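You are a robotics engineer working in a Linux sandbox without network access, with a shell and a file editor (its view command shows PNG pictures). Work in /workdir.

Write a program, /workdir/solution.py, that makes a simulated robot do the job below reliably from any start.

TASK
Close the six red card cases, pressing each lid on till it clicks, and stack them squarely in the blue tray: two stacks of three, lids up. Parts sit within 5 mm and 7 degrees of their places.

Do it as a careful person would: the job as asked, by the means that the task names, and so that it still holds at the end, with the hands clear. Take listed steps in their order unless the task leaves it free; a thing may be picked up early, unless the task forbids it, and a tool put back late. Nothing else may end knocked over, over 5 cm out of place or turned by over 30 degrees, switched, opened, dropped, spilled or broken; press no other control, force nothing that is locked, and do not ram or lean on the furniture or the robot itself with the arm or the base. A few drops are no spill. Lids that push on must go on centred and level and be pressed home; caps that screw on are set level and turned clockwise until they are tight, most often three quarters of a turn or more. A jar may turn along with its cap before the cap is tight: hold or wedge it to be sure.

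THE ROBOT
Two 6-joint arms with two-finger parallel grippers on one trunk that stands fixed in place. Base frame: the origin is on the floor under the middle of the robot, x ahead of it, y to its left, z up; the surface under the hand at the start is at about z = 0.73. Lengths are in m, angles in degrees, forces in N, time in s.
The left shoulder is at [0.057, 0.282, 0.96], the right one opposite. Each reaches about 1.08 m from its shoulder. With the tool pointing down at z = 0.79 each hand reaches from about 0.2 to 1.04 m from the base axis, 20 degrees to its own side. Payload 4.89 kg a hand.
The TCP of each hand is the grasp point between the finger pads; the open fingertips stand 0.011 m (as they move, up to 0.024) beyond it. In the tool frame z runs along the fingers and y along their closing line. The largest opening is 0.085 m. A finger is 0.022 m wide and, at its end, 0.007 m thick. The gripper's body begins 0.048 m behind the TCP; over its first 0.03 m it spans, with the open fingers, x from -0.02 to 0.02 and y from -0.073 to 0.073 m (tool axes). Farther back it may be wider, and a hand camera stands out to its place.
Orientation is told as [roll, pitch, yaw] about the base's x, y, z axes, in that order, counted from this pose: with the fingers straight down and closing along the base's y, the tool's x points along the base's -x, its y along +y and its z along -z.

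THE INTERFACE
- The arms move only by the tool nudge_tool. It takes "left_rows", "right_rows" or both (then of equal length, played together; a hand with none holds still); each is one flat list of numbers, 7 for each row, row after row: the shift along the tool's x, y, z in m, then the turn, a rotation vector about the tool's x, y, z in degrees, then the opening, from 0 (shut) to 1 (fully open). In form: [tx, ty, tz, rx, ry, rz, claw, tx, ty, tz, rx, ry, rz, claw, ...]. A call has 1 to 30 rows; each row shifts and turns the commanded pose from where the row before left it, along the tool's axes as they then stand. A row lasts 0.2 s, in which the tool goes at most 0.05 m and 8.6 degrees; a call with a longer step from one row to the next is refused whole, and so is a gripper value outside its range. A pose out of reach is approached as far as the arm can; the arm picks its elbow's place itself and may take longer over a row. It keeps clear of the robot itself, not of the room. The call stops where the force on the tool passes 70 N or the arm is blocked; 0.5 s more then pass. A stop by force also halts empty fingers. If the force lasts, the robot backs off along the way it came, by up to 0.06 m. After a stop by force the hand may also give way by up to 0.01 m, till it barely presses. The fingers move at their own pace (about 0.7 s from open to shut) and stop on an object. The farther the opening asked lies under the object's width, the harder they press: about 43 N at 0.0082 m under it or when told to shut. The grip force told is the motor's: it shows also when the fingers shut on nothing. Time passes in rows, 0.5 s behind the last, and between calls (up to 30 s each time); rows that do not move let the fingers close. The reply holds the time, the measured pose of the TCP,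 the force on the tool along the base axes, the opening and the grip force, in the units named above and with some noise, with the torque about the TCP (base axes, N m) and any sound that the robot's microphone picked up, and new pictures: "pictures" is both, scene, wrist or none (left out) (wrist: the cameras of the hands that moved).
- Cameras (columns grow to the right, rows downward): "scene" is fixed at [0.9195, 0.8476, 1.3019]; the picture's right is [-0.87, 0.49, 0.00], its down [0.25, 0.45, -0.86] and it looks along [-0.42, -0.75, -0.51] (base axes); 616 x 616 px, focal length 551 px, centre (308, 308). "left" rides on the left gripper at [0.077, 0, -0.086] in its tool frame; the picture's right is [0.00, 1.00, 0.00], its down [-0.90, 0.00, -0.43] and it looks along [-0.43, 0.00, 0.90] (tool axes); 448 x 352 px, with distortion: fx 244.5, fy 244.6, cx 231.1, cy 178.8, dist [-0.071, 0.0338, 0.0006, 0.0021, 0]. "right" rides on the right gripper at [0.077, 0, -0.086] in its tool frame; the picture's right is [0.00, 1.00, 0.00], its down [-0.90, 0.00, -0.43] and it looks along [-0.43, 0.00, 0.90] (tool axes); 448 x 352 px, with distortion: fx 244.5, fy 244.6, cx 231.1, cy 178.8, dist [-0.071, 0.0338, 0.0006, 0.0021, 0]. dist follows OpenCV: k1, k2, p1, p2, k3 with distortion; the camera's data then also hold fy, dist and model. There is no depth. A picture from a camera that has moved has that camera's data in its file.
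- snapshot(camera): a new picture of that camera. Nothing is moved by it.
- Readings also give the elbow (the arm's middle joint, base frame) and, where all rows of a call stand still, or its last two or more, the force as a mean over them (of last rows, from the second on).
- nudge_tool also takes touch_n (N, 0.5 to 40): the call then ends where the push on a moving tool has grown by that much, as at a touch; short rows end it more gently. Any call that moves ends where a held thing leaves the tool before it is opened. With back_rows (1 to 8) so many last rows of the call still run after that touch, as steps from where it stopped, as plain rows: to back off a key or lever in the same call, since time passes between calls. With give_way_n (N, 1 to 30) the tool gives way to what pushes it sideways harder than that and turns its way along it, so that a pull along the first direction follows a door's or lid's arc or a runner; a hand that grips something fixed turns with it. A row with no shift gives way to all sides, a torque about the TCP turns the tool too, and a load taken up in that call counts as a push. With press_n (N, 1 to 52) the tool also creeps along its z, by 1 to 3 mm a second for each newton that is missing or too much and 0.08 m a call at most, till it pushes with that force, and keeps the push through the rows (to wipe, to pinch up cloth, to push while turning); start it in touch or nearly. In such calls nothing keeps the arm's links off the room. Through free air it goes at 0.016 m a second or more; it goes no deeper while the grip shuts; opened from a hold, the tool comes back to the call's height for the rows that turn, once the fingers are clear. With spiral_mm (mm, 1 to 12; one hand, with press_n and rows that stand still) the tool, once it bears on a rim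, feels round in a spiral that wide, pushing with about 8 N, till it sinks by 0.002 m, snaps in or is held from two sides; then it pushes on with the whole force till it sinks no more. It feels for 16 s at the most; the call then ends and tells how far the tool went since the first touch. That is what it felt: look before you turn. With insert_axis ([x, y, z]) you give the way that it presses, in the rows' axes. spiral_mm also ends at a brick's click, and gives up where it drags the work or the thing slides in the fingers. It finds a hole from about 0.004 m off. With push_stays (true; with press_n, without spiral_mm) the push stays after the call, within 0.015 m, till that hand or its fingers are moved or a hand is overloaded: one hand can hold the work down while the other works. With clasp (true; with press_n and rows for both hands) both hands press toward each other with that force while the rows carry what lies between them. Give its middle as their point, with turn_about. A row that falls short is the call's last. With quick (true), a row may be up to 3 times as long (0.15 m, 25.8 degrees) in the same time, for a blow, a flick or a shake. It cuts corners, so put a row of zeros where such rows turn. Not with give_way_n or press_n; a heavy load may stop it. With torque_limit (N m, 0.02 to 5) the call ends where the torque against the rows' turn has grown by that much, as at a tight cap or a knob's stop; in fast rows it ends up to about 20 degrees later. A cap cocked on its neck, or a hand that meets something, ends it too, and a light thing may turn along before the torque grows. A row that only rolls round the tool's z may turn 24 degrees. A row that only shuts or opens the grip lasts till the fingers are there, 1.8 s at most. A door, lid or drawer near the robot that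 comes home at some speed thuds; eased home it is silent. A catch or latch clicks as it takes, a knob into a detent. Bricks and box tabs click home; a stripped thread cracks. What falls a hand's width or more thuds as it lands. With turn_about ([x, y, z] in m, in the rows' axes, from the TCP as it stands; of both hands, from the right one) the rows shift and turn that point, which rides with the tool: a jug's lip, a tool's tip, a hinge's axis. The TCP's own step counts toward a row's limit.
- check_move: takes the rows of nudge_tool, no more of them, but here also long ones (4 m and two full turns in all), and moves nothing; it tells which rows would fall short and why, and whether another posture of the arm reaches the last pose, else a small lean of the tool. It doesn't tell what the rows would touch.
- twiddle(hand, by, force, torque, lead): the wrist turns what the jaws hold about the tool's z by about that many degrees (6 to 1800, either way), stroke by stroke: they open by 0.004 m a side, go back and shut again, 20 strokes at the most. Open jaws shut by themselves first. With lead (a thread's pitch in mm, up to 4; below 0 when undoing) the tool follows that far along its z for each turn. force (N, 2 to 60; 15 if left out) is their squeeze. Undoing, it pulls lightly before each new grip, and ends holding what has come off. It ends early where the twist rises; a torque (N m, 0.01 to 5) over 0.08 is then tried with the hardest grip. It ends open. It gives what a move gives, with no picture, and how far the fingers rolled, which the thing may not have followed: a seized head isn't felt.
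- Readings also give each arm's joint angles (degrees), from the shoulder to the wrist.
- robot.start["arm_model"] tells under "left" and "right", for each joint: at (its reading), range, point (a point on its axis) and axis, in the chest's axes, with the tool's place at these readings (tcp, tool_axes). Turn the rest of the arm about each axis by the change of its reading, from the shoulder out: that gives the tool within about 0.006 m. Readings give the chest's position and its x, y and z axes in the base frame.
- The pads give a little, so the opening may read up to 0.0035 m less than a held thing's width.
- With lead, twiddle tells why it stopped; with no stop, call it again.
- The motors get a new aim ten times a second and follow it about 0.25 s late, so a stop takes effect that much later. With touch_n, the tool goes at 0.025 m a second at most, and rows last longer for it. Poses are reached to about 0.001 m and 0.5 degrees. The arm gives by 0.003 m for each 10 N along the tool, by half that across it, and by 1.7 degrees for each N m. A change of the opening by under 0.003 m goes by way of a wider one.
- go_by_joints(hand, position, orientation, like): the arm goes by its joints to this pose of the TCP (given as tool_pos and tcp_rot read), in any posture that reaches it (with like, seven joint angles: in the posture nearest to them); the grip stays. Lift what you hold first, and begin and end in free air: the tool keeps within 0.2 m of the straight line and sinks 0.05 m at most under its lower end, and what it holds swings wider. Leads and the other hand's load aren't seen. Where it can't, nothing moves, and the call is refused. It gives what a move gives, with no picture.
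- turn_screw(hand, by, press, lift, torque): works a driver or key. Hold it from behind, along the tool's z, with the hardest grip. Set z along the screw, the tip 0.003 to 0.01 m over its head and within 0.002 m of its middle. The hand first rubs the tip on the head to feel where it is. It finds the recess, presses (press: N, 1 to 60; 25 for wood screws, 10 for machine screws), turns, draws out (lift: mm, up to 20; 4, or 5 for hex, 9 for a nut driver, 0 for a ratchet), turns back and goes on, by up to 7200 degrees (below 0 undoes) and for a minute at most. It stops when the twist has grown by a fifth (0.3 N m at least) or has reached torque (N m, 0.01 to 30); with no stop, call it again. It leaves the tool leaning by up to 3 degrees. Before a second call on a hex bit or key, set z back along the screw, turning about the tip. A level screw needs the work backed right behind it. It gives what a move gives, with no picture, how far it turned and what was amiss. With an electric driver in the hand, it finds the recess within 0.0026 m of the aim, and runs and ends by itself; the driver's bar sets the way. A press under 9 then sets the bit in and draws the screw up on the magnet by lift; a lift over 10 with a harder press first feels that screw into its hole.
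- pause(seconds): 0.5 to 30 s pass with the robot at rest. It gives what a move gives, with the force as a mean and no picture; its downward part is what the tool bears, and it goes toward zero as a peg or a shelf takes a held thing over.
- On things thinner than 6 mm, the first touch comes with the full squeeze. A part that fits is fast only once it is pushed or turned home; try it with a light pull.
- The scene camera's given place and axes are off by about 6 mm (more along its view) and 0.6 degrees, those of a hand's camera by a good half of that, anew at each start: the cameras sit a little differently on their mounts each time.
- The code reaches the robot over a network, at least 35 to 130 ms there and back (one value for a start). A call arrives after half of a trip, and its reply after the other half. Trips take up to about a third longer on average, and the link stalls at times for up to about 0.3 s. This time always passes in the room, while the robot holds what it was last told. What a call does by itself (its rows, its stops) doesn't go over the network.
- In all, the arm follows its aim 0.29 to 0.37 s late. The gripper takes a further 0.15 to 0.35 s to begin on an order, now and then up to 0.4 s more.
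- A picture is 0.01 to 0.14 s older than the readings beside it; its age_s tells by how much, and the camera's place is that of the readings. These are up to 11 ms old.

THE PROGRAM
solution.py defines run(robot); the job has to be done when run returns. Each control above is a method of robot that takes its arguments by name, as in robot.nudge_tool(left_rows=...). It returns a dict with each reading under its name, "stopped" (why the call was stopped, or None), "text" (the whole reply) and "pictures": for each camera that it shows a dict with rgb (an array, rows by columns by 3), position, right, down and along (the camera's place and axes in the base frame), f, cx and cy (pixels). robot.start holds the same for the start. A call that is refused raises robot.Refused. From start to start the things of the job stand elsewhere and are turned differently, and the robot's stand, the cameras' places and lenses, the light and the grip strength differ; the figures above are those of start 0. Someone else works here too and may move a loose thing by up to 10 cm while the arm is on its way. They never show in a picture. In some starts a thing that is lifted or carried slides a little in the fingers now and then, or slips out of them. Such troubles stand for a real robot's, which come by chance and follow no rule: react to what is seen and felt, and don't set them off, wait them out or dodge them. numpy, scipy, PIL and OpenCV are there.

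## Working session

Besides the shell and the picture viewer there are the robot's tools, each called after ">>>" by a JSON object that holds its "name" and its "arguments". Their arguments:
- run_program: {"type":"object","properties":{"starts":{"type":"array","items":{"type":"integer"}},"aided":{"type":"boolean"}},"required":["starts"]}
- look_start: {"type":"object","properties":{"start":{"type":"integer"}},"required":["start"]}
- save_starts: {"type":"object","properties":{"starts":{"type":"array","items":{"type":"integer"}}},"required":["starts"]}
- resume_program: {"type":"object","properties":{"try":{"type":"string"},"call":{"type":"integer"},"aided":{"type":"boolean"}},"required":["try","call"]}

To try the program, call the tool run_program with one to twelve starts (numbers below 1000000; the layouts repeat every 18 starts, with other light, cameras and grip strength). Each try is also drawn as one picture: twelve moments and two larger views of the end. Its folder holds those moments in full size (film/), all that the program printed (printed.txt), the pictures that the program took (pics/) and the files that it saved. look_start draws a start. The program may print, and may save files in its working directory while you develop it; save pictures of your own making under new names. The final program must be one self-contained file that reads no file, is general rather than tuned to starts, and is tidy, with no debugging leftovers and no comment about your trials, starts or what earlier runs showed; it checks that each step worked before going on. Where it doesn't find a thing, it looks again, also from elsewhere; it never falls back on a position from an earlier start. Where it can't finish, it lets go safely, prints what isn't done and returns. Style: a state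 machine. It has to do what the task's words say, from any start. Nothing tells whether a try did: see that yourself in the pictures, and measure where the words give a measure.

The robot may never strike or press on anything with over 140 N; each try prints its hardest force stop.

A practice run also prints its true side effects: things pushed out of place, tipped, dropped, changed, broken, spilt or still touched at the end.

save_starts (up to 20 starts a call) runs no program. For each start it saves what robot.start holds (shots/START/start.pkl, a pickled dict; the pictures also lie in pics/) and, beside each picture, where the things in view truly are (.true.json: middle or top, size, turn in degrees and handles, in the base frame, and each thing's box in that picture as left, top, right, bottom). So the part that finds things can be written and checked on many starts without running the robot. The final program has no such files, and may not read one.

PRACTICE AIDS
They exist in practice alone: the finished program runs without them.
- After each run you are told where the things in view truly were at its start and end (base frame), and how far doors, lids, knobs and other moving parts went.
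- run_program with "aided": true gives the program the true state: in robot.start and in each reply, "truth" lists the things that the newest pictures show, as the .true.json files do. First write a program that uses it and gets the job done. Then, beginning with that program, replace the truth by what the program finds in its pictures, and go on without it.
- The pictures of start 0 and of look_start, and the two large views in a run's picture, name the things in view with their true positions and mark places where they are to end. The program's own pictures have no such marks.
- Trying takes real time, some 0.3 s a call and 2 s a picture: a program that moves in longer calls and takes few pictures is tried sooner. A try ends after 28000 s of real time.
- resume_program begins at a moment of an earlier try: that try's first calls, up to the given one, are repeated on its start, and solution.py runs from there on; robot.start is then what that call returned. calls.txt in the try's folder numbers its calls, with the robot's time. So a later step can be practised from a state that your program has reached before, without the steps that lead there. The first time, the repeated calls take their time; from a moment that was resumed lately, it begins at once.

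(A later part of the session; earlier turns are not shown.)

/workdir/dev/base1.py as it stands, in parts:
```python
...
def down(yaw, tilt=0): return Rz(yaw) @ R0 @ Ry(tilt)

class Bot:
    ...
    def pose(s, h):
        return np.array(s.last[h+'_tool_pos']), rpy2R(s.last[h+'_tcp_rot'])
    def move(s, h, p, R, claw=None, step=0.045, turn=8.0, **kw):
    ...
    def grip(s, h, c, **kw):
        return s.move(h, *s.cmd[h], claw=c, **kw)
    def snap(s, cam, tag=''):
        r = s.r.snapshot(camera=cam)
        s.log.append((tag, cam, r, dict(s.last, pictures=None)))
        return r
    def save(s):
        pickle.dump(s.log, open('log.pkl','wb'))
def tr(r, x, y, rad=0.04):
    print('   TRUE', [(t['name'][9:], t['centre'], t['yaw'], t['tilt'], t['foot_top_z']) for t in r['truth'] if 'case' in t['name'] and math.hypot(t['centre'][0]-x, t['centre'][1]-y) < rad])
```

```bash
cd /workdir; d=$(ls -d runs/* | tail -1); cut -c1-200 $d/printed.txt | sed 's/  */ /g'
```

```text
l t 3.0 [0.7535 0.259 0.8007] err [0.5 1. 0.7] [-0.2 0.1 0.1] F [-0.1, -0.5, 0.4] T [0.01, 0.04, 0.0] 0.0853 0.0 []
l t 4.5 [0.7528 0.2591 0.7619] err [-0.2 1.1 -0.1] [-0.2 -0. 0.2] F [0.9, 0.5, 0.4] T [-0.01, 0.02, 0.02] 0.0853 0.1 []
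l t 6.6 [0.7529 0.2591 0.7622] err [-0.1 1.1 0.2] [-0.2 -0. 0.2] F [-0.8, -0.1, 2.7] T [0.08, 0.01, 0.07] 0.0798 27.6 []
l t 7.7 [0.7526 0.2586 0.8188] err [-0.4 0.6 -1.2] [-0.2 0.1 0.2] F [0.0, -0.3, 0.4] T [-0.01, -0.01, -0.01] 0.0798 27.5 []
l t 10.7 [0.7529 0.4176 0.8181] err [-0.1 0.6 -1.9] [-0.2 0. -0.2] F [0.0, -0.3, 0.1] T [0.0, 0.03, 0.03] 0.0798 28.1 []
l t 13.7 [0.7535 0.4173 0.8198] err [ 0.5 0.3 -0.2] [-0.1 0. -0. ] F [-0.3, 0.1, -0.1] T [0.0, 0.02, 0.01] 0.0798 28.2 []
l t 14.6 [0.7539 0.417 0.7893] err [ 0.9 0. -0.7] [-0.1 0. -0. ] F [0.0, -0.4, -1.2] T [0.01, 0.04, 0.01] 0.0798 27.4 []
 TRUE [('base', [0.753, 0.417, 0.753], 87.0, 0, [0.742, 0.764]), ('lid', [0.754, 0.418, 0.78], -93.0, 0, [0.769, 0.791])]
OFFSET 0 0
l t 15.6 [0.7537 0.4168 0.7882] err [ 0.7 -0.2 -0.8] [-0.1 0. -0.1] F [0.8, -0.3, 0.1] T [0.0, 0.0, 0.02] 0.0798 27.2 []
l t 17.2 [0.7535 0.418 0.7842] err [0.5 1. 1.2] [-0. -0.1 -0.1] F [0.1, -0.3, 2.1] T [-0.13, 0.01, 0.01] 0.0798 27.5 []
l t 18.6 [0.7539 0.4178 0.7816] err [0.9 0.8 2.6] [-0.7 0. -0.1] F [0.1, 0.5, 6.5] T [-0.34, 0.07, -0.03] 0.0798 27.7 []
 TRUE [('base', [0.753, 0.417, 0.753], 87.0, 0, [0.742, 0.764]), ('lid', [0.754, 0.419, 0.773], -93.0, 2, [0.759, 0.786])]
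l t 19.9 [0.7534 0.4176 0.7886] err [ 0.4 0.6 -0.4] [-0.1 0. -0.1] F [0.3, 0.0, -0.6] T [-0.01, 0.02, -0.01] 0.0798 27.6 []
OFFSET 0 0.001
l t 20.9 [0.7531 0.4191 0.7889] err [ 0.1 1.1 -0.1] [-0.1 0. -0. ] F [1.0, -0.2, 0.6] T [-0.02, -0.02, 0.0] 0.0798 27.8 []
l t 22.4 [0.7526 0.418 0.7824] err [-0.4 0. -0.6] [-0.1 0. -0. ] F [0.2, 0.7, -0.6] T [0.01, -0.02, -0.01] 0.0798 27.9 []
l t 23.8 [0.7534 0.4179 0.7814] err [ 0.4 -0.1 2.4] [-0.6 0. -0.1] F [-0.4, -0.1, 5.0] T [-0.34, 0.11, -0.06] 0.0798 27.6 []
 TRUE [('base', [0.753, 0.417, 0.753], 87.0, 0, [0.742, 0.764]), ('lid', [0.754, 0.419, 0.773], -93.0, 3, [0.759, 0.786])]
l t 25.1 [0.7528 0.4183 0.7884] err [-0.2 0.3 -0.6] [-0.1 0. -0.1] F [-0.6, 0.4, -0.3] T [0.01, 0.05, 0.01] 0.0798 27.9 []
OFFSET 0 0.002
l t 26.1 [0.7532 0.4189 0.7884] err [ 0.2 -0.1 -0.6] [-0.1 0. -0. ] F [1.0, 0.1, -0.6] T [-0.02, -0.01, -0.02] 0.0798 27.6 []
l t 27.6 [0.7524 0.4194 0.7825] err [-0.6 0.4 -0.5] [-0.1 -0.1 -0.1] F [0.6, 0.3, 0.5] T [-0.04, 0.02, -0.01] 0.0798 27.4 []
l t 29.0 [0.7528 0.4197 0.7807] err [-0.2 0.7 1.7] [-0.6 -0.1 -0.2] F [-0.3, 0.3, 5.1] T [-0.34, 0.06, -0.06] 0.0798 27.5 []
 TRUE [('base', [0.753, 0.417, 0.753], 87.0, 0, [0.742, 0.764]), ('lid', [0.753, 0.42, 0.772], -93.0, 3, [0.757, 0.786])]
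l t 30.4 [0.7527 0.4194 0.7887] err [-0.3 0.4 -0.3] [-0.1 0. -0.1] F [-0.7, 0.3, 0.2] T [-0.01, -0.05, -0.01] 0.0798 27.3 []
OFFSET 0 -0.001
l t 31.3 [0.7523 0.4163 0.7888] err [-0.7 0.3 -0.2] [ 0. 0. -0.1] F [0.2, 0.4, 0.6] T [-0.02, -0.01, -0.01] 0.0798 27.6 []
l t 32.9 [0.7532 0.4158 0.7832] err [ 0.2 -0.2 0.2] [-0.1 0. -0.1] F [-0.2, -0.1, -0.6] T [0.0, 0.0, 0.0] 0.0798 27.9 []
l t 34.2 [0.7532 0.4159 0.7793] err [ 0.2 -0.1 0.3] [-0.1 0. -0.1] F [0.8, -0.1, 0.2] T [0.03, -0.03, 0.01] 0.0798 27.6 []
 TRUE [('base', [0.753, 0.417, 0.753], 87.0, 0, [0.742, 0.764]), ('lid', [0.753, 0.417, 0.77], -93.0, 3, [0.756, 0.784])]
l t 35.6 [0.7533 0.416 0.7893] err [0.3 0. 0.3] [-0.1 -0.1 -0.1] F [-0.2, 0.5, -0.2] T [-0.01, 0.0, 0.0] 0.0798 28.3 []
OFFSET 0 -0.002
l t 36.5 [0.7533 0.416 0.7892] err [0.3 1. 0.2] [-0.1 0. -0. ] F [0.0, -0.3, 0.4] T [0.0, 0.04, -0.01] 0.0798 27.6 []
l t 38.1 [0.7528 0.415 0.7829] err [-0.2 0. -0.1] [ 0. 0. -0.1] F [0.3, -0.1, -0.3] T [0.02, -0.04, -0.01] 0.0798 28.1 []
l t 39.5 [0.7532 0.4147 0.7784] err [ 0.2 -0.3 -0.6] [-0.1 0. -0. ] F [0.3, 0.6, 0.6] T [0.0, -0.01, 0.0] 0.0798 28.3 []
 TRUE [('base', [0.753, 0.416, 0.753], 87.0, 0, [0.742, 0.764]), ('lid', [0.753, 0.416, 0.77], -93.0, 3, [0.756, 0.783])]
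l t 40.8 [0.7539 0.4154 0.7878] err [ 0.9 0.4 -1.2] [-0.1 0. -0.1] F [0.1, -1.0, -0.1] T [-0.05, 0.01, 0.04] 0.0798 27.9 []
OFFSET 0.001 0
l t 41.8 [0.7548 0.4173 0.7884] err [ 0.8 0.3 -0.6] [-0.1 0. -0. ] F [0.4, 0.0, -0.1] T [-0.03, -0.01, 0.03] 0.0798 27.1 []
l t 43.3 [0.7547 0.4173 0.7846] err [0.7 0.3 1.6] [ 0.7 0.3 -0.1] F [0.0, 0.0, 5.4] T [0.35, 0.22, 0.03] 0.0798 27.8 []
l t 44.7 [0.7547 0.417 0.7837] err [0.7 0. 4.7] [ 0.6 0.1 -0.1] F [-0.6, 0.6, 10.7] T [0.29, 0.24, 0.02] 0.0798 27.8 []
 TRUE [('base', [0.753, 0.416, 0.753], 87.0, 0, [0.742, 0.764]), ('lid', [0.755, 0.418, 0.775], -93.0, 1, [0.763, 0.787])]
l t 46.0 [0.7543 0.4171 0.7886] err [ 0.3 0.1 -0.4] [-0.1 0. -0. ] F [0.4, 0.5, -0.1] T [0.02, -0.01, -0.02] 0.0798 27.7 []
OFFSET 0.002 0
l t 47.0 [0.7551 0.4167 0.7886] err [ 0.1 -0.3 -0.4] [-0.1 0. -0.1] F [0.1, 1.2, -0.8] T [-0.01, -0.04, 0.03] 0.0798 28.0 []
l t 48.5 [0.7553 0.4166 0.7842] err [ 0.3 -0.4 1.2] [0.4 0.2 0. ] F [0.1, -0.1, 4.3] T [0.24, 0.13, -0.02] 0.0798 27.6 []
l t 49.9 [0.7557 0.4167 0.7838] err [ 0.7 -0.3 4.8] [ 0.5 0.2 -0.1] F [-1.3, -0.8, 12.7] T [0.24, 0.21, -0.02] 0.0798 27.4 []
 TRUE [('base', [0.753, 0.416, 0.753], 87.0, 0, [0.742, 0.764]), ('lid', [0.756, 0.418, 0.775], -93.0, 1, [0.763, 0.787])]
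l t 51.2 [0.7554 0.4174 0.7884] err [ 0.4 0.4 -0.6] [-0.1 -0.1 -0.1] F [0.1, 0.9, -0.6] T [0.01, -0.03, 0.03] 0.0798 27.9 []
OFFSET -0.001 0
l t 52.2 [0.7526 0.4175 0.7887] err [ 0.6 0.5 -0.3] [-0.1 0. -0. ] F [-0.1, 0.9, -0.2] T [-0.05, 0.03, 0.04] 0.0798 27.8 []
l t 53.8 [0.7528 0.4175 0.7832] err [0.8 0.5 0.2] [-0.1 -0.1 -0.1] F [0.2, -0.7, -0.6] T [-0.01, 0.03, 0.01] 0.0798 27.6 []
l t 55.1 [0.7528 0.4167 0.7819] err [ 0.8 -0.3 2.9] [-0.6 -0.2 -0.1] F [0.4, 0.8, 5.7] T [-0.32, 0.06, -0.01] 0.0798 27.3 []
 TRUE [('base', [0.753, 0.415, 0.753], 87.0, 0, [0.742, 0.764]), ('lid', [0.753, 0.418, 0.773], -93.0, 2, [0.76, 0.786])]
l t 56.5 [0.7529 0.4166 0.7881] err [ 0.9 -0.4 -0.9] [-0.1 0. -0.1] F [-0.1, -0.1, -0.3] T [0.01, -0.01, -0.02] 0.0798 27.8 []
OFFSET -0.002 0
l t 57.4 [0.7519 0.417 0.788 ] err [ 0.9 0. -1. ] [-0.1 0. -0. ] F [-0.1, -0.3, -0.3] T [0.0, 0.02, 0.0] 0.0798 27.6 []
l t 59.0 [0.7513 0.4166 0.7846] err [ 0.3 -0.4 1.6] [ 0.5 -0.4 -0.1] F [-1.0, -0.3, 4.5] T [0.23, -0.2, 0.03] 0.0798 27.4 []
l t 60.3 [0.7515 0.4169 0.7837] err [ 0.5 -0.1 4.7] [ 0.6 -0.6 -0.1] F [-0.1, -1.4, 9.1] T [0.3, -0.25, -0.01] 0.0798 28.2 []
 TRUE [('base', [0.753, 0.415, 0.753], 87.0, 0, [0.742, 0.765]), ('lid', [0.752, 0.418, 0.775], -93.0, 1, [0.763, 0.787])]
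l t 61.7 [0.7512 0.4163 0.7881] err [ 0.2 -0.7 -0.9] [-0.1 0. -0. ] F [0.0, 0.0, -0.4] T [0.0, 0.02, 0.03] 0.0798 27.3 []
DOWN
l t 62.6 [0.7529 0.4169 0.7883] err [-0.1 -0.1 -0.7] [-0.1 0. -0. ] F [0.0, 0.4, -0.5] T [0.0, 0.0, 0.02] 0.0798 27.7 []
l t 63.6 [0.7527 0.4167 0.7848] err [-0.3 -0.3 -0.2] [-0.1 0. -0.1] F [0.3, 0.6, 0.1] T [-0.02, -0.01, -0.04] 0.0798 27.3 []
l t 64.5 [0.753 0.4169 0.7828] err [ 0. -0.1 -0.7] [-0.1 -0.1 -0.1] F [0.1, 0.3, 0.7] T [-0.04, -0.05, 0.02] 0.0798 27.6 []
l t 65.5 [0.753 0.4169 0.7825] err [ 0. -0.1 0.5] [-0.3 -0.1 -0.1] F [1.1, -0.6, 1.5] T [-0.12, -0.02, -0.01] 0.0798 27.7 []
l t 66.5 [0.7532 0.4168 0.7826] err [ 0.2 -0.2 2.1] [-0.5 -0.1 -0.1] F [-1.3, 0.3, 4.5] T [-0.28, 0.0, -0.05] 0.0798 27.5 []
l t 67.4 [0.7534 0.4169 0.7821] err [ 0.4 -0.1 3.1] [-0.6 -0.1 -0.1] F [-1.0, 0.4, 5.6] T [-0.34, 0.06, -0.03] 0.0798 28.3 []
l t 68.4 [0.7533 0.4172 0.7805] err [0.3 0.2 3. ] [-0.6 -0.1 -0.1] F [-0.7, 1.4, 6.0] T [-0.34, 0.01, -0.05] 0.0798 27.6 []
l t 69.3 [0.7537 0.4174 0.7786] err [0.7 0.4 2.6] [-0.6 -0.1 -0.1] F [-0.5, 1.4, 6.0] T [-0.39, 0.05, -0.04] 0.0798 27.6 []
l t 70.3 [0.7541 0.4174 0.7773] err [1.1 0.4 2.8] [-0.6 -0.1 -0.1] F [0.4, -0.4, 5.3] T [-0.34, 0.0, -0.01] 0.0798 27.9 []
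l t 71.2 [0.7533 0.4172 0.7762] err [0.3 0.2 3.2] [-0.6 -0.1 0.1] F [1.0, 0.0, 6.7] T [-0.38, 0.08, 0.06] 0.0798 27.7 []
l t 72.2 [0.7534 0.4174 0.7737] err [0.4 0.4 2.2] [-0.7 -0.1 -0.1] F [-0.7, 0.4, 7.1] T [-0.32, 0.09, -0.03] 0.0798 27.7 []
l t 73.1 [0.7537 0.4174 0.7733] err [0.7 0.4 3.3] [-0.5 -0.1 -0.1] F [-1.4, -0.8, 9.6] T [-0.32, 0.1, -0.01] 0.0798 28.0 []
l t 74.1 [0.7538 0.4174 0.7733] err [0.8 0.4 4.8] [-0.5 -0.1 0. ] F [-0.9, 1.9, 10.3] T [-0.27, 0.09, -0.03] 0.0798 27.8 []
l t 75.0 [0.7541 0.4172 0.7733] err [1.1 0.2 6.3] [-0.4 -0.1 0. ] F [-2.0, 0.3, 14.8] T [-0.18, 0.22, 0.03] 0.0798 27.3 []
l t 76.0 [0.7542 0.4173 0.7733] err [1.2 0.3 7.8] [-0.3 -0.1 0. ] F [0.0, 1.3, 15.3] T [-0.19, 0.18, 0.0] 0.0798 28.0 []
l t 76.9 [0.7543 0.4174 0.7733] err [1.3 0.4 9.3] [-0.2 -0.1 0. ] F [-1.1, -1.9, 18.2] T [-0.17, 0.2, 0.02] 0.0798 28.8 []
l t 77.9 [0.7544 0.4176 0.7729] err [ 1.4 0.6 10.4] [-0. -0.3 0. ] F [-0.8, 1.3, 21.9] T [-0.05, 0.16, -0.03] 0.0798 27.6 []
l t 78.8 [0.7546 0.4174 0.7719] err [ 1.6 0.4 10.9] [ 0.2 -0.4 -0. ] F [-0.8, 0.1, 21.1] T [0.07, 0.07, 0.06] 0.0798 27.9 []
l t 79.8 [0.7545 0.4178 0.7704] err [ 1.5 0.8 10.9] [ 0.2 -0.4 -0. ] F [-1.9, 1.0, 22.5] T [0.0, 0.18, -0.02] 0.0798 27.9 []
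l t 80.7 [0.7545 0.4176 0.7688] err [ 1.5 0.6 10.8] [ 0.2 -0.4 -0. ] F [-0.6, 3.4, 20.1] T [0.1, -0.02, 0.07] 0.0798 27.9 []
l t 81.7 [0.7546 0.4176 0.7669] err [ 1.6 0.6 10.4] [ 0.1 -0.2 -0. ] F [-3.0, 0.4, 22.1] T [0.0, 0.21, -0.05] 0.0798 27.7 []
l t 82.6 [0.7545 0.4174 0.7655] err [ 1.5 0.4 10.5] [ 0.2 -0.3 -0. ] F [-1.7, 1.9, 22.6] T [0.06, 0.23, 0.01] 0.0798 27.8 []
l t 83.6 [0.7545 0.4173 0.7636] err [ 1.5 0.3 10.1] [ 0.3 -0.3 -0. ] F [-2.0, 0.0, 22.5] T [0.13, 0.14, 0.0] 0.0798 27.4 []
l t 84.5 [0.7546 0.4174 0.7621] err [ 1.6 0.4 10.1] [ 0.2 -0.3 -0. ] F [-1.8, 0.5, 22.5] T [0.04, 0.13, 0.05] 0.0798 27.5 []
 TRUE [('base', [0.754, 0.415, 0.753], 87.0, 0, [0.742, 0.764]), ('lid', [0.755, 0.419, 0.765], -93.0, 9, [0.744, 0.786])]
```

```bash
cd /workdir; cat > dev/e4.py <<'EOF'
def still(b,h,n=4):
    r=b.last=b.r.nudge_tool(**{h+'_rows':[0,0,0,0,0,0,b.claw[h]]*n})
    print('  still',r[h+'_tool_pos'],r[h+'_force'],r[h+'_wrist_torque'],r['stopped'],[l for l in r['text'].split('\n') if not l.startswith(('left','right','chest','time','stopped'))]); return r
def one(b,h,lid,ly,base,by,err,mode):
    b.move(h,[*lid,0.82],down(0))
    b.move(h,[*lid,0.79],down(ly))
    b.move(h,[*lid,0.762],down(ly),step=0.01)
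    b.grip(h,0)
    b.move(h,[*lid,0.82],down(ly))
    b.move(h,[*base,0.82],down(0))
    b.move(h,[*base,0.82],down(by))
    p=np.array(base)+err
    for k in range(8):
        b.move(h,[*p,0.788],down(by))
        b.move(h,[*p,0.782],down(by),step=0.002)
        r=still(b,h)
        F=r[h+'_force'][2]; T=r[h+'_wrist_torque']
        if F<1.2: break
        c=np.array([-T[1],T[0]])/F
        print('contact',c.round(3))
        b.move(h,[*p,0.788],down(by))
        p=p+0.0008*c/np.linalg.norm(c)
    for z in (0.778,0.774,0.770,0.768,0.766,0.764,0.762):
        r=b.move(h,[*p,z],down(by),step=0.002)
    r=b.snap(h,'in'); tr(r,*base)
    b.move(h,[*p,0.766],down(by))
    b.grip(h,1)
    b.move(h,[*p,0.81],down(by))
    r=b.snap(h,'rel'); tr(r,*base)
    b.grip(h,0)
    b.snap('scene','closed fingers')
    b.move(h,[*p,0.78],down(by),step=0.005,touch_n=3)
    z0=b.pose(h)[0][2]
    if mode==0:
        for k in range(1,10):
            r=b.move(h,[*p,z0-0.002*k],down(by))
            if r[h+'_force'][2]>45: break
    else:
        b.move(h,[*p,z0-0.018],down(by),step=0.002)
        still(b,h)
    b.move(h,[*p,0.82],down(by),claw=0)
    b.grip(h,1)
    r=b.snap(h,'done'); tr(r,*base)
def run(robot):
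    b = Bot(robot)
    one(b,'left',(0.753,0.258),-88,(0.753,0.417),87,np.array([0.0015,0.0015]),0)
    b.move('left',[0.6,0.4,0.9],down(0))
    one(b,'right',(0.639,-0.148),-88,(0.64,-0.307),-93,np.array([0.0,0.0]),1)
    b.save()
EOF
cat dev/base1.py dev/e4.py > solution.py
```

```text
(no output)
```

>>> {"name": "run_program", "arguments": {"starts": [13], "aided": true}}

```text
start 13: the program ran to its end; ended at 113 s after 84 calls; force stops 0; side effects: none; picture: runs/006_start13/film.png
truly, at the start (base frame, m): red case base middle [0.632, 0.198, 0.753], turned -107.0 degrees; red case base middle [0.753, 0.417, 0.753], turned 87.0 degrees; red case base middle [0.866, 0.255, 0.753], turned -92.0 degrees; red case base middle [0.64, -0.307, 0.753], turned -93.0 degrees; red case base middle [0.754, -0.148, 0.753], turned 94.0 degrees; red case base middle [0.866, -0.305, 0.753], turned -88.0 degrees; red case lid middle [0.627, 0.438, 0.753], turned -3.0 degrees; red case lid middle [0.753, 0.258, 0.753], turned 92.0 degrees; red case lid middle [0.867, 0.415, 0.753], turned -88.0 degrees; red case lid middle [0.639, -0.148, 0.753], turned -88.0 degrees; red case lid middle [0.753, -0.307, 0.753], turned -93.0 degrees; red case lid middle [0.868, -0.145, 0.753], turned 88.0 degrees; closing kit board middle [0.758, 0.055, 0.748], turned -90.0 degrees; stacking tray middle [0.798, 0.055, 0.749], turned -90.0 degrees
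truly, at the end (base frame, m): red case base middle [0.632, 0.198, 0.753], turned -107.0 degrees; red case base middle [0.753, 0.418, 0.753], turned 87.0 degrees; red case base middle [0.866, 0.255, 0.753], turned -92.0 degrees; red case base middle [0.639, -0.306, 0.753], turned -93.0 degrees; red case base middle [0.754, -0.148, 0.753], turned 94.0 degrees; red case base middle [0.866, -0.305, 0.753], turned -88.0 degrees; red case lid middle [0.627, 0.438, 0.753], turned -3.0 degrees; red case lid middle [0.753, 0.418, 0.756], turned -93.0 degrees; red case lid middle [0.867, 0.415, 0.753], turned -88.0 degrees; red case lid middle [0.639, -0.306, 0.756], turned -93.0 degrees; red case lid middle [0.753, -0.307, 0.753], turned -93.0 degrees; red case lid middle [0.868, -0.145, 0.753], turned 88.0 degrees; closing kit board middle [0.758, 0.055, 0.748], turned -90.0 degrees; reject base with a missing corner middle [0.47, 0.76, 0.861], turned 98.0 degrees; stacking tray middle [0.798, 0.055, 0.749], turned -90.0 degrees
[-0.01, 0.01, -0.01] None []
r t 91.2 [ 0.6402 -0.3072  0.7792] err [ 0.2 -0.2  1.2] [-0.2 -0.2  0.2] F [0.4, -0.7, -0.1] T [-0.03, 0.0, 0.0] 0.08 28.6  []
r t 92.6 [ 0.6401 -0.3077  0.7754] err [ 0.1 -0.7  1.4] [-0.2 -0.2  0.2] F [-0.1, 0.2, -1.4] T [-0.01, -0.02, 0.02] 0.08 27.8  []
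r t 94.0 [ 0.64   -0.3078  0.7715] err [ 0.  -0.8  1.5] [-0.2 -0.2  0.2] F [1.1, -0.3, -0.7] T [0.02, 0.0, 0.02] 0.08 27.7  []
r t 95.1 [ 0.64   -0.3076  0.7693] err [ 0.  -0.6  1.3] [-0.2 -0.2  0.2] F [0.1, 0.3, -0.1] T [0.01, 0.0, -0.04] 0.08 27.7  []
r t 96.3 [ 0.6399 -0.3077  0.7674] err [-0.1 -0.7  1.4] [-0.2 -0.2  0.2] F [0.2, 1.1, -0.8] T [-0.01, -0.02, 0.01] 0.08 27.8  []
r t 97.4 [ 0.6394 -0.3073  0.7664] err [-0.6 -0.3  2.4] [-0.1 -0.1  0.2] F [-0.9, 0.1, 2.2] T [0.02, 0.08, -0.02] 0.08 27.5  []
r t 98.6 [ 0.6397 -0.3074  0.7653] err [-0.3 -0.4  3.3] [0.  0.1 0.2] F [-0.3, -0.6, 5.8] T [0.12, 0.23, 0.0] 0.08 27.6  ['heard: snap']
   TRUE [('base', [0.64, -0.307, 0.753], -93.0, 0, [0.742, 0.764]), ('lid', [0.64, -0.307, 0.756], -93.0, 0, [0.745, 0.767])]
r t 99.6 [ 0.6396 -0.3073  0.767 ] err [-0.4 -0.3  1. ] [-0.2 -0.2  0.2] F [-0.3, 0.1, -1.3] T [-0.02, 0.01, 0.02] 0.08 27.2  []
r t 100.9 [ 0.6396 -0.3073  0.7671] err [-0.4 -0.3  1.1] [-0.2 -0.2  0.2] F [-0.4, 0.0, 0.4] T [0.03, 0.0, -0.04] 0.0853 0.1  []
r t 101.9 [ 0.6395 -0.3074  0.8114] err [-0.5 -0.4  1.4] [-0.  -0.1  0.2] F [-0.4, -0.1, -0.8] T [-0.01, 0.0, -0.02] 0.0853 0.0  []
   TRUE [('base', [0.64, -0.307, 0.753], -93.0, 0, [0.742, 0.764]), ('lid', [0.64, -0.307, 0.756], -93.0, 0, [0.745, 0.767])]
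r t 103.9 [ 0.6395 -0.3073  0.8117] err [-0.5 -0.3  1.7] [0.  0.  0.2] F [0.1, -0.9, -0.3] T [-0.02, -0.02, 0.02] 0.0 20.4  []
r t 106.0 [ 0.6406 -0.3077  0.7907] err [ 0.6 -0.7 10.7] [0.  0.  0.2] F [0.7, -0.4, 1.0] T [-0.01, -0.03, 0.01] 0.0 18.1 stopped in row 7 (right hand): the force on the tool changed by as muc []
r t 108.7 [ 0.6405 -0.3076  0.7902] err [ 0.5 -0.6 17.5] [-0.2 -0.1  0.1] F [-10.1, -4.2, 42.3] T [-0.06, 0.21, 0.19] 0.0 17.8  []
  still [0.6405, -0.3076, 0.7902] [-9.5, -4.5, 42.3] [-0.04, 0.25, 0.2] None []
r t 111.5 [ 0.6395 -0.306   0.8196] err [-0.5  1.  -0.4] [ 0.   0.1 -0.3] F [-0.6, 0.3, -0.7] T [-0.03, -0.02, -0.02] 0.0 20.1  []
r t 113.2 [ 0.6396 -0.3061  0.82  ] err [-0.4  0.9  0. ] [ 0.   0.1 -0.3] F [-0.1, -0.9, -0.3] T [-0.02, 0.01, 0.0] 0.0852 0.1  []
   TRUE [('base', [0.639, -0.306, 0.753], -93.0, 0, [0.742, 0.764]), ('lid', [0.639, -0.306, 0.756], -93.0, 0, [0.745, 0.767])]
```

```bash
cd /workdir; d=$(ls -d runs/* | tail -1); cut -c1-200 $d/printed.txt | sed 's/  */ /g'
```

```text
l t 2.1 [0.7528 0.2577 0.8214] err [-0.2 -0.3 1.4] [0. 0.1 0. ] F [0.3, 0.5, 0.0] T [-0.02, -0.02, 0.02] 0.0853 0.0 []
l t 5.1 [0.7534 0.2578 0.7907] err [ 0.4 -0.2 0.7] [-0. 0.2 0.1] F [0.2, -0.3, 0.0] T [0.03, 0.02, 0.02] 0.0853 0.0 []
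l t 6.4 [0.7536 0.2585 0.7625] err [0.6 0.5 0.5] [-0. 0.2 0.1] F [-0.6, -0.4, -0.4] T [0.0, -0.01, 0.02] 0.0853 0.1 []
l t 8.5 [0.7535 0.2584 0.7627] err [0.5 0.4 0.7] [-0. 0.3 0.1] F [-0.1, -0.2, -0.4] T [-0.02, 0.01, -0.02] 0.0802 27.5 []
l t 9.6 [0.7539 0.2583 0.8201] err [0.9 0.3 0.1] [-0. 0.1 0.1] F [-0.1, 0.5, -0.7] T [0.01, 0.02, 0.02] 0.0802 27.6 []
l t 12.6 [0.7542 0.4167 0.8214] err [ 1.2 -0.3 1.4] [-0. -0.1 -0.1] F [-0.3, 0.3, 0.5] T [-0.02, 0.07, -0.01] 0.0802 27.4 []
l t 15.5 [0.7535 0.4171 0.8201] err [0.5 0.1 0.1] [ 0.1 0.1 -0.1] F [0.9, 0.2, -0.6] T [0.0, -0.01, -0.03] 0.0802 27.7 []
l t 16.5 [0.7555 0.4189 0.7891] err [1. 0.4 1.1] [ 0.1 0.1 -0.1] F [-0.4, -0.2, -0.7] T [0.0, 0.02, 0.0] 0.0802 27.5 []
l t 18.0 [0.7553 0.4189 0.7849] err [0.8 0.4 2.9] [-0.1 -0.1 -0.1] F [1.1, -0.5, 3.3] T [-0.08, -0.08, -0.01] 0.0802 27.5 []
 still [0.7555, 0.419, 0.7848] [-1.0, 0.1, 3.8] [-0.11, -0.04, 0.0] None []
contact [ 0.011 -0.029]
l t 20.5 [0.7555 0.4192 0.7886] err [1. 0.7 0.6] [ 0.1 0.1 -0.1] F [-0.5, -0.4, -0.2] T [-0.01, 0.0, -0.02] 0.0802 27.6 []
l t 21.5 [0.7555 0.4192 0.7888] err [0.7 1.5 0.8] [ 0.1 0.1 -0.1] F [-0.6, -0.5, -0.1] T [0.0, 0.0, 0.0] 0.0802 27.8 []
l t 23.0 [0.7556 0.4182 0.7847] err [0.8 0.5 2.7] [-0.1 -0.1 -0.2] F [-1.3, -0.2, 6.0] T [-0.11, 0.0, -0.02] 0.0802 28.2 []
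 still [0.7558, 0.4182, 0.7847] [-0.6, 0.5, 5.9] [-0.07, -0.01, -0.04] None []
contact [ 0.002 -0.012]
l t 25.6 [0.7547 0.4185 0.7883] err [-0.1 0.8 0.3] [ 0.1 0.1 -0.1] F [-0.6, -0.6, 0.1] T [-0.01, 0.01, 0.02] 0.0802 27.1 []
l t 26.5 [0.7552 0.4171 0.7884] err [0.3 0.1 0.4] [ 0.1 0.1 -0.1] F [0.2, 0.6, -0.3] T [0.02, -0.02, -0.02] 0.0802 27.5 []
l t 28.1 [0.7551 0.4171 0.7843] err [0.2 0.1 2.3] [ 0. 0.4 -0.1] F [-0.9, -0.9, 4.3] T [-0.03, 0.17, 0.03] 0.0802 27.3 []
 still [0.7552, 0.4174, 0.7843] [-0.3, -0.6, 3.5] [-0.02, 0.16, 0.03] None []
contact [-0.046 -0.006]
l t 30.6 [0.7552 0.4172 0.7883] err [0.3 0.2 0.3] [ 0.1 0.1 -0.1] F [0.3, -0.3, -0.7] T [0.04, 0.01, -0.02] 0.0802 27.5 []
l t 31.5 [0.7539 0.4166 0.7885] err [-0.2 -0.3 0.5] [ 0.1 0.1 -0.1] F [0.4, -0.7, 0.1] T [0.02, -0.01, -0.05] 0.0802 27.5 []
l t 33.0 [0.7547 0.4168 0.7845] err [ 0.6 -0.1 2.5] [ 0. 0.3 -0.1] F [0.0, -0.3, 3.1] T [0.01, 0.1, 0.01] 0.0802 27.6 []
 still [0.7548, 0.417, 0.7846] [0.2, -0.2, 2.2] [-0.04, 0.12, 0.01] None []
contact [-0.055 -0.018]
l t 35.5 [0.7545 0.4169 0.7895] err [0.4 0. 1.5] [ 0.1 0.1 -0.1] F [0.5, 0.8, -1.0] T [0.01, 0.0, -0.02] 0.0802 27.3 []
l t 36.5 [0.7538 0.4174 0.7896] err [0.5 0.8 1.6] [ 0.1 0.1 -0.1] F [0.5, 0.2, 0.5] T [-0.03, -0.01, 0.02] 0.0802 27.7 []
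l t 38.0 [0.7537 0.4168 0.783 ] err [0.4 0.2 1. ] [ 0.1 0.1 -0.1] F [0.1, 0.0, -0.6] T [0.03, 0.0, 0.04] 0.0802 27.4 []
 still [0.7536, 0.4168, 0.783] [0.3, 0.2, 0.2] [0.0, 0.02, -0.04] None []
l t 41.0 [0.7539 0.4165 0.7783] err [ 0.6 -0.1 0.3] [ 0.1 0.1 -0.1] F [-0.1, 0.3, 0.3] T [0.04, 0.0, -0.01] 0.0802 27.5 []
l t 42.3 [0.7537 0.4167 0.7743] err [0.4 0.1 0.3] [ 0.1 0.1 -0.1] F [0.1, 0.5, 0.3] T [-0.03, 0.04, 0.0] 0.0802 28.1 []
l t 43.6 [0.7538 0.4164 0.7712] err [ 0.5 -0.2 1.2] [ 0.1 0.1 -0.1] F [-0.1, 0.9, 0.5] T [-0.01, 0.04, 0.0] 0.0802 27.6 []
l t 44.8 [0.7538 0.4169 0.7688] err [0.5 0.3 0.8] [ 0.1 0.1 -0.1] F [-1.0, -0.1, -0.4] T [0.0, 0.03, -0.01] 0.0802 27.0 []
l t 45.9 [0.7537 0.4167 0.767 ] err [0.4 0.1 1. ] [ 0.1 0.1 -0.1] F [-0.8, -0.2, 0.0] T [0.02, 0.01, 0.03] 0.0802 27.5 []
l t 47.1 [0.7542 0.4168 0.7664] err [0.9 0.2 2.4] [-0. -0.1 -0.1] F [-0.5, -0.4, 3.0] T [-0.03, -0.02, -0.03] 0.0802 27.2 []
l t 48.2 [0.7543 0.4167 0.7653] err [1. 0.1 3.3] [-0. -0.2 -0.2] F [-0.5, 0.1, 4.5] T [-0.06, -0.15, 0.0] 0.0802 27.6 ['heard: snap']
 TRUE [('base', [0.754, 0.417, 0.753], 87.0, 0, [0.742, 0.764]), ('lid', [0.754, 0.417, 0.756], -93.0, 0, [0.745, 0.767])]
l t 49.3 [0.7531 0.4174 0.7664] err [-0.2 0.8 0.4] [ 0.1 0.1 -0.1] F [0.5, -1.5, -0.2] T [0.01, 0.04, 0.01] 0.0802 27.4 []
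l t 50.6 [0.7531 0.4173 0.7665] err [-0.2 0.7 0.5] [ 0.1 0.1 -0.1] F [-0.4, -0.5, -0.1] T [-0.03, 0.0, 0.01] 0.0852 0.0 []
l t 51.6 [0.7541 0.417 0.8111] err [0.8 0.4 1.1] [ 0.1 0.1 -0.1] F [-0.2, -0.8, 0.3] T [-0.02, -0.04, 0.05] 0.0852 0.0 []
 TRUE [('base', [0.753, 0.418, 0.753], 87.0, 0, [0.742, 0.764]), ('lid', [0.753, 0.418, 0.756], -93.0, 0, [0.745, 0.767])]
l t 53.6 [0.7542 0.4171 0.8112] err [0.9 0.5 1.2] [ 0.1 0.1 -0.1] F [0.7, 0.5, -0.4] T [0.05, 0.01, 0.03] 0.0002 20.7 []
l t 55.6 [0.7542 0.4165 0.7907] err [ 0.9 -0.1 10.7] [ 0.1 0.1 -0.1] F [-0.4, 0.5, -0.1] T [0.0, -0.01, 0.02] 0.0002 18.4 stopped in row 7 (left hand): the force on the tool changed by as much []
l t 56.6 [0.7541 0.4165 0.7906] err [ 0.8 -0.1 1.9] [ 0.1 0.1 -0.1] F [-0.9, 0.2, 4.8] T [-0.01, 0.04, -0.01] 0.0002 18.0 []
l t 57.5 [0.7541 0.4165 0.7905] err [ 0.8 -0.1 3.8] [-0. -0.1 -0.1] F [0.9, -1.5, 7.8] T [0.0, 0.03, -0.01] 0.0002 17.5 []
l t 58.5 [0.7541 0.4165 0.7904] err [ 0.8 -0.1 5.7] [ 0.1 -0. -0.1] F [-3.1, -0.5, 12.9] T [-0.01, 0.09, 0.01] 0.0002 18.2 []
l t 59.4 [0.7541 0.4165 0.7904] err [ 0.8 -0.1 7.7] [ 0.1 -0.1 -0.1] F [-1.8, -1.1, 14.9] T [-0.05, 0.01, -0.01] 0.0002 18.5 []
l t 60.4 [0.7541 0.4165 0.7903] err [ 0.8 -0.1 9.6] [ 0.1 -0.2 -0.1] F [-2.4, -1.5, 19.2] T [-0.04, 0.06, 0.02] 0.0002 18.1 []
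l t 61.3 [0.7541 0.4165 0.7903] err [ 0.8 -0.1 11.6] [ 0.1 -0.2 -0.1] F [-4.2, -2.0, 23.3] T [-0.05, 0.08, 0.02] 0.0002 17.6 []
l t 62.3 [0.7541 0.4165 0.7902] err [ 0.8 -0.1 13.5] [ 0.1 -0.2 -0.1] F [-4.5, -1.5, 27.5] T [-0.04, 0.12, -0.01] 0.0002 17.6 []
l t 63.2 [0.754 0.4165 0.7902] err [ 0.7 -0.1 15.5] [ 0.1 -0.2 -0.1] F [-5.9, -2.1, 32.6] T [-0.06, 0.17, 0.0] 0.0002 17.7 []
l t 64.2 [0.754 0.4165 0.7902] err [ 0.7 -0.1 17.5] [ 0.1 -0.2 -0.1] F [-7.4, -2.2, 36.2] T [-0.07, 0.14, 0.0] 0.0002 18.0 []
l t 65.3 [0.7518 0.4152 0.8197] err [-1.5 -1.4 -0.3] [ 0.1 0.1 -0.1] F [-0.5, 0.7, 0.6] T [-0.01, -0.01, 0.0] 0.0002 20.5 []
l t 67.1 [0.752 0.4154 0.8198] err [-1.3 -1.2 -0.2] [-0.1 -0.2 0.2] F [-0.2, 0.2, -0.4] T [0.02, 0.02, -0.02] 0.0851 0.2 []
 TRUE [('base', [0.753, 0.418, 0.753], 87.0, 0, [0.742, 0.764]), ('lid', [0.753, 0.418, 0.756], -93.0, 0, [0.745, 0.767])]
l t 70.1 [0.5996 0.3982 0.9001] err [-0.4 -1.8 0.1] [-0.1 -0.3 0.2] F [-0.4, 0.4, 0.0] T [0.05, -0.03, -0.01] 0.0851 0.0 []
r t 72.2 [ 0.6402 -0.1497 0.8207] err [ 1.2 -1.7 0.7] [0. 0.1 0. ] F [0.3, 0.0, -0.2] T [0.0, -0.02, -0.01] 0.0852 0.0 []
r t 75.2 [ 0.6394 -0.1483 0.7906] err [ 0.4 -0.3 0.6] [0.1 0.2 0. ] F [0.1, -0.3, 0.0] T [-0.01, 0.01, 0.0] 0.0852 0.0 []
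r t 76.5 [ 0.6382 -0.1487 0.7623] err [-0.8 -0.7 0.3] [0.1 0.2 0.1] F [-0.3, -0.1, 0.3] T [0.01, 0.02, 0.0] 0.0852 0.1 []
r t 78.6 [ 0.6381 -0.1485 0.7624] err [-0.9 -0.5 0.4] [0.1 0.2 0.1] F [0.3, 0.2, 0.5] T [0.0, 0.04, 0.0] 0.08 28.1 []
r t 79.7 [ 0.6395 -0.1484 0.8205] err [ 0.5 -0.4 0.5] [0.1 0.2 0.1] F [0.2, 0.5, -0.9] T [0.0, -0.02, 0.0] 0.08 27.5 []
r t 82.7 [ 0.6393 -0.3078 0.8217] err [-0.7 -0.8 1.7] [-0.2 0.1 -0.1] F [0.5, -0.6, -0.6] T [-0.01, 0.0, -0.02] 0.08 27.5 []
r t 85.8 [ 0.6393 -0.3078 0.8204] err [-0.7 -0.8 0.4] [-0.2 -0.2 0.2] F [-0.3, -1.1, -0.4] T [0.02, -0.01, 0.0] 0.08 27.2 []
r t 86.8 [ 0.6403 -0.3069 0.7888] err [0.3 0.1 0.8] [-0.2 -0.2 0.2] F [-0.2, 0.7, 0.0] T [0.0, -0.01, -0.02] 0.08 28.0 []
r t 88.3 [ 0.6402 -0.3071 0.7832] err [ 0.2 -0.1 1.2] [-0.2 -0.2 0.2] F [0.1, 1.3, -1.0] T [0.01, 0.01, 0.0] 0.08 27.9 []
 still [0.6403, -0.3071, 0.7833] [-0.9, 1.0, -0.1] [-0.01, 0.01, -0.01] None []
r t 91.2 [ 0.6402 -0.3072 0.7792] err [ 0.2 -0.2 1.2] [-0.2 -0.2 0.2] F [0.4, -0.7, -0.1] T [-0.03, 0.0, 0.0] 0.08 28.6 []
r t 92.6 [ 0.6401 -0.3077 0.7754] err [ 0.1 -0.7 1.4] [-0.2 -0.2 0.2] F [-0.1, 0.2, -1.4] T [-0.01, -0.02, 0.02] 0.08 27.8 []
r t 94.0 [ 0.64 -0.3078 0.7715] err [ 0. -0.8 1.5] [-0.2 -0.2 0.2] F [1.1, -0.3, -0.7] T [0.02, 0.0, 0.02] 0.08 27.7 []
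r t 95.1 [ 0.64 -0.3076 0.7693] err [ 0. -0.6 1.3] [-0.2 -0.2 0.2] F [0.1, 0.3, -0.1] T [0.01, 0.0, -0.04] 0.08 27.7 []
r t 96.3 [ 0.6399 -0.3077 0.7674] err [-0.1 -0.7 1.4] [-0.2 -0.2 0.2] F [0.2, 1.1, -0.8] T [-0.01, -0.02, 0.01] 0.08 27.8 []
r t 97.4 [ 0.6394 -0.3073 0.7664] err [-0.6 -0.3 2.4] [-0.1 -0.1 0.2] F [-0.9, 0.1, 2.2] T [0.02, 0.08, -0.02] 0.08 27.5 []
r t 98.6 [ 0.6397 -0.3074 0.7653] err [-0.3 -0.4 3.3] [0. 0.1 0.2] F [-0.3, -0.6, 5.8] T [0.12, 0.23, 0.0] 0.08 27.6 ['heard: snap']
 TRUE [('base', [0.64, -0.307, 0.753], -93.0, 0, [0.742, 0.764]), ('lid', [0.64, -0.307, 0.756], -93.0, 0, [0.745, 0.767])]
r t 99.6 [ 0.6396 -0.3073 0.767 ] err [-0.4 -0.3 1. ] [-0.2 -0.2 0.2] F [-0.3, 0.1, -1.3] T [-0.02, 0.01, 0.02] 0.08 27.2 []
r t 100.9 [ 0.6396 -0.3073 0.7671] err [-0.4 -0.3 1.1] [-0.2 -0.2 0.2] F [-0.4, 0.0, 0.4] T [0.03, 0.0, -0.04] 0.0853 0.1 []
r t 101.9 [ 0.6395 -0.3074 0.8114] err [-0.5 -0.4 1.4] [-0. -0.1 0.2] F [-0.4, -0.1, -0.8] T [-0.01, 0.0, -0.02] 0.0853 0.0 []
 TRUE [('base', [0.64, -0.307, 0.753], -93.0, 0, [0.742, 0.764]), ('lid', [0.64, -0.307, 0.756], -93.0, 0, [0.745, 0.767])]
r t 103.9 [ 0.6395 -0.3073 0.8117] err [-0.5 -0.3 1.7] [0. 0. 0.2] F [0.1, -0.9, -0.3] T [-0.02, -0.02, 0.02] 0.0 20.4 []
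r t 106.0 [ 0.6406 -0.3077 0.7907] err [ 0.6 -0.7 10.7] [0. 0. 0.2] F [0.7, -0.4, 1.0] T [-0.01, -0.03, 0.01] 0.0 18.1 stopped in row 7 (right hand): the force on the tool changed by as muc []
r t 108.7 [ 0.6405 -0.3076 0.7902] err [ 0.5 -0.6 17.5] [-0.2 -0.1 0.1] F [-10.1, -4.2, 42.3] T [-0.06, 0.21, 0.19] 0.0 17.8 []
 still [0.6405, -0.3076, 0.7902] [-9.5, -4.5, 42.3] [-0.04, 0.25, 0.2] None []
r t 111.5 [ 0.6395 -0.306 0.8196] err [-0.5 1. -0.4] [ 0. 0.1 -0.3] F [-0.6, 0.3, -0.7] T [-0.03, -0.02, -0.02] 0.0 20.1 []
r t 113.2 [ 0.6396 -0.3061 0.82 ] err [-0.4 0.9 0. ] [ 0. 0.1 -0.3] F [-0.1, -0.9, -0.3] T [-0.02, 0.01, 0.0] 0.0852 0.1 []
 TRUE [('base', [0.639, -0.306, 0.753], -93.0, 0, [0.742, 0.764]), ('lid', [0.639, -0.306, 0.756], -93.0, 0, [0.745, 0.767])]
```

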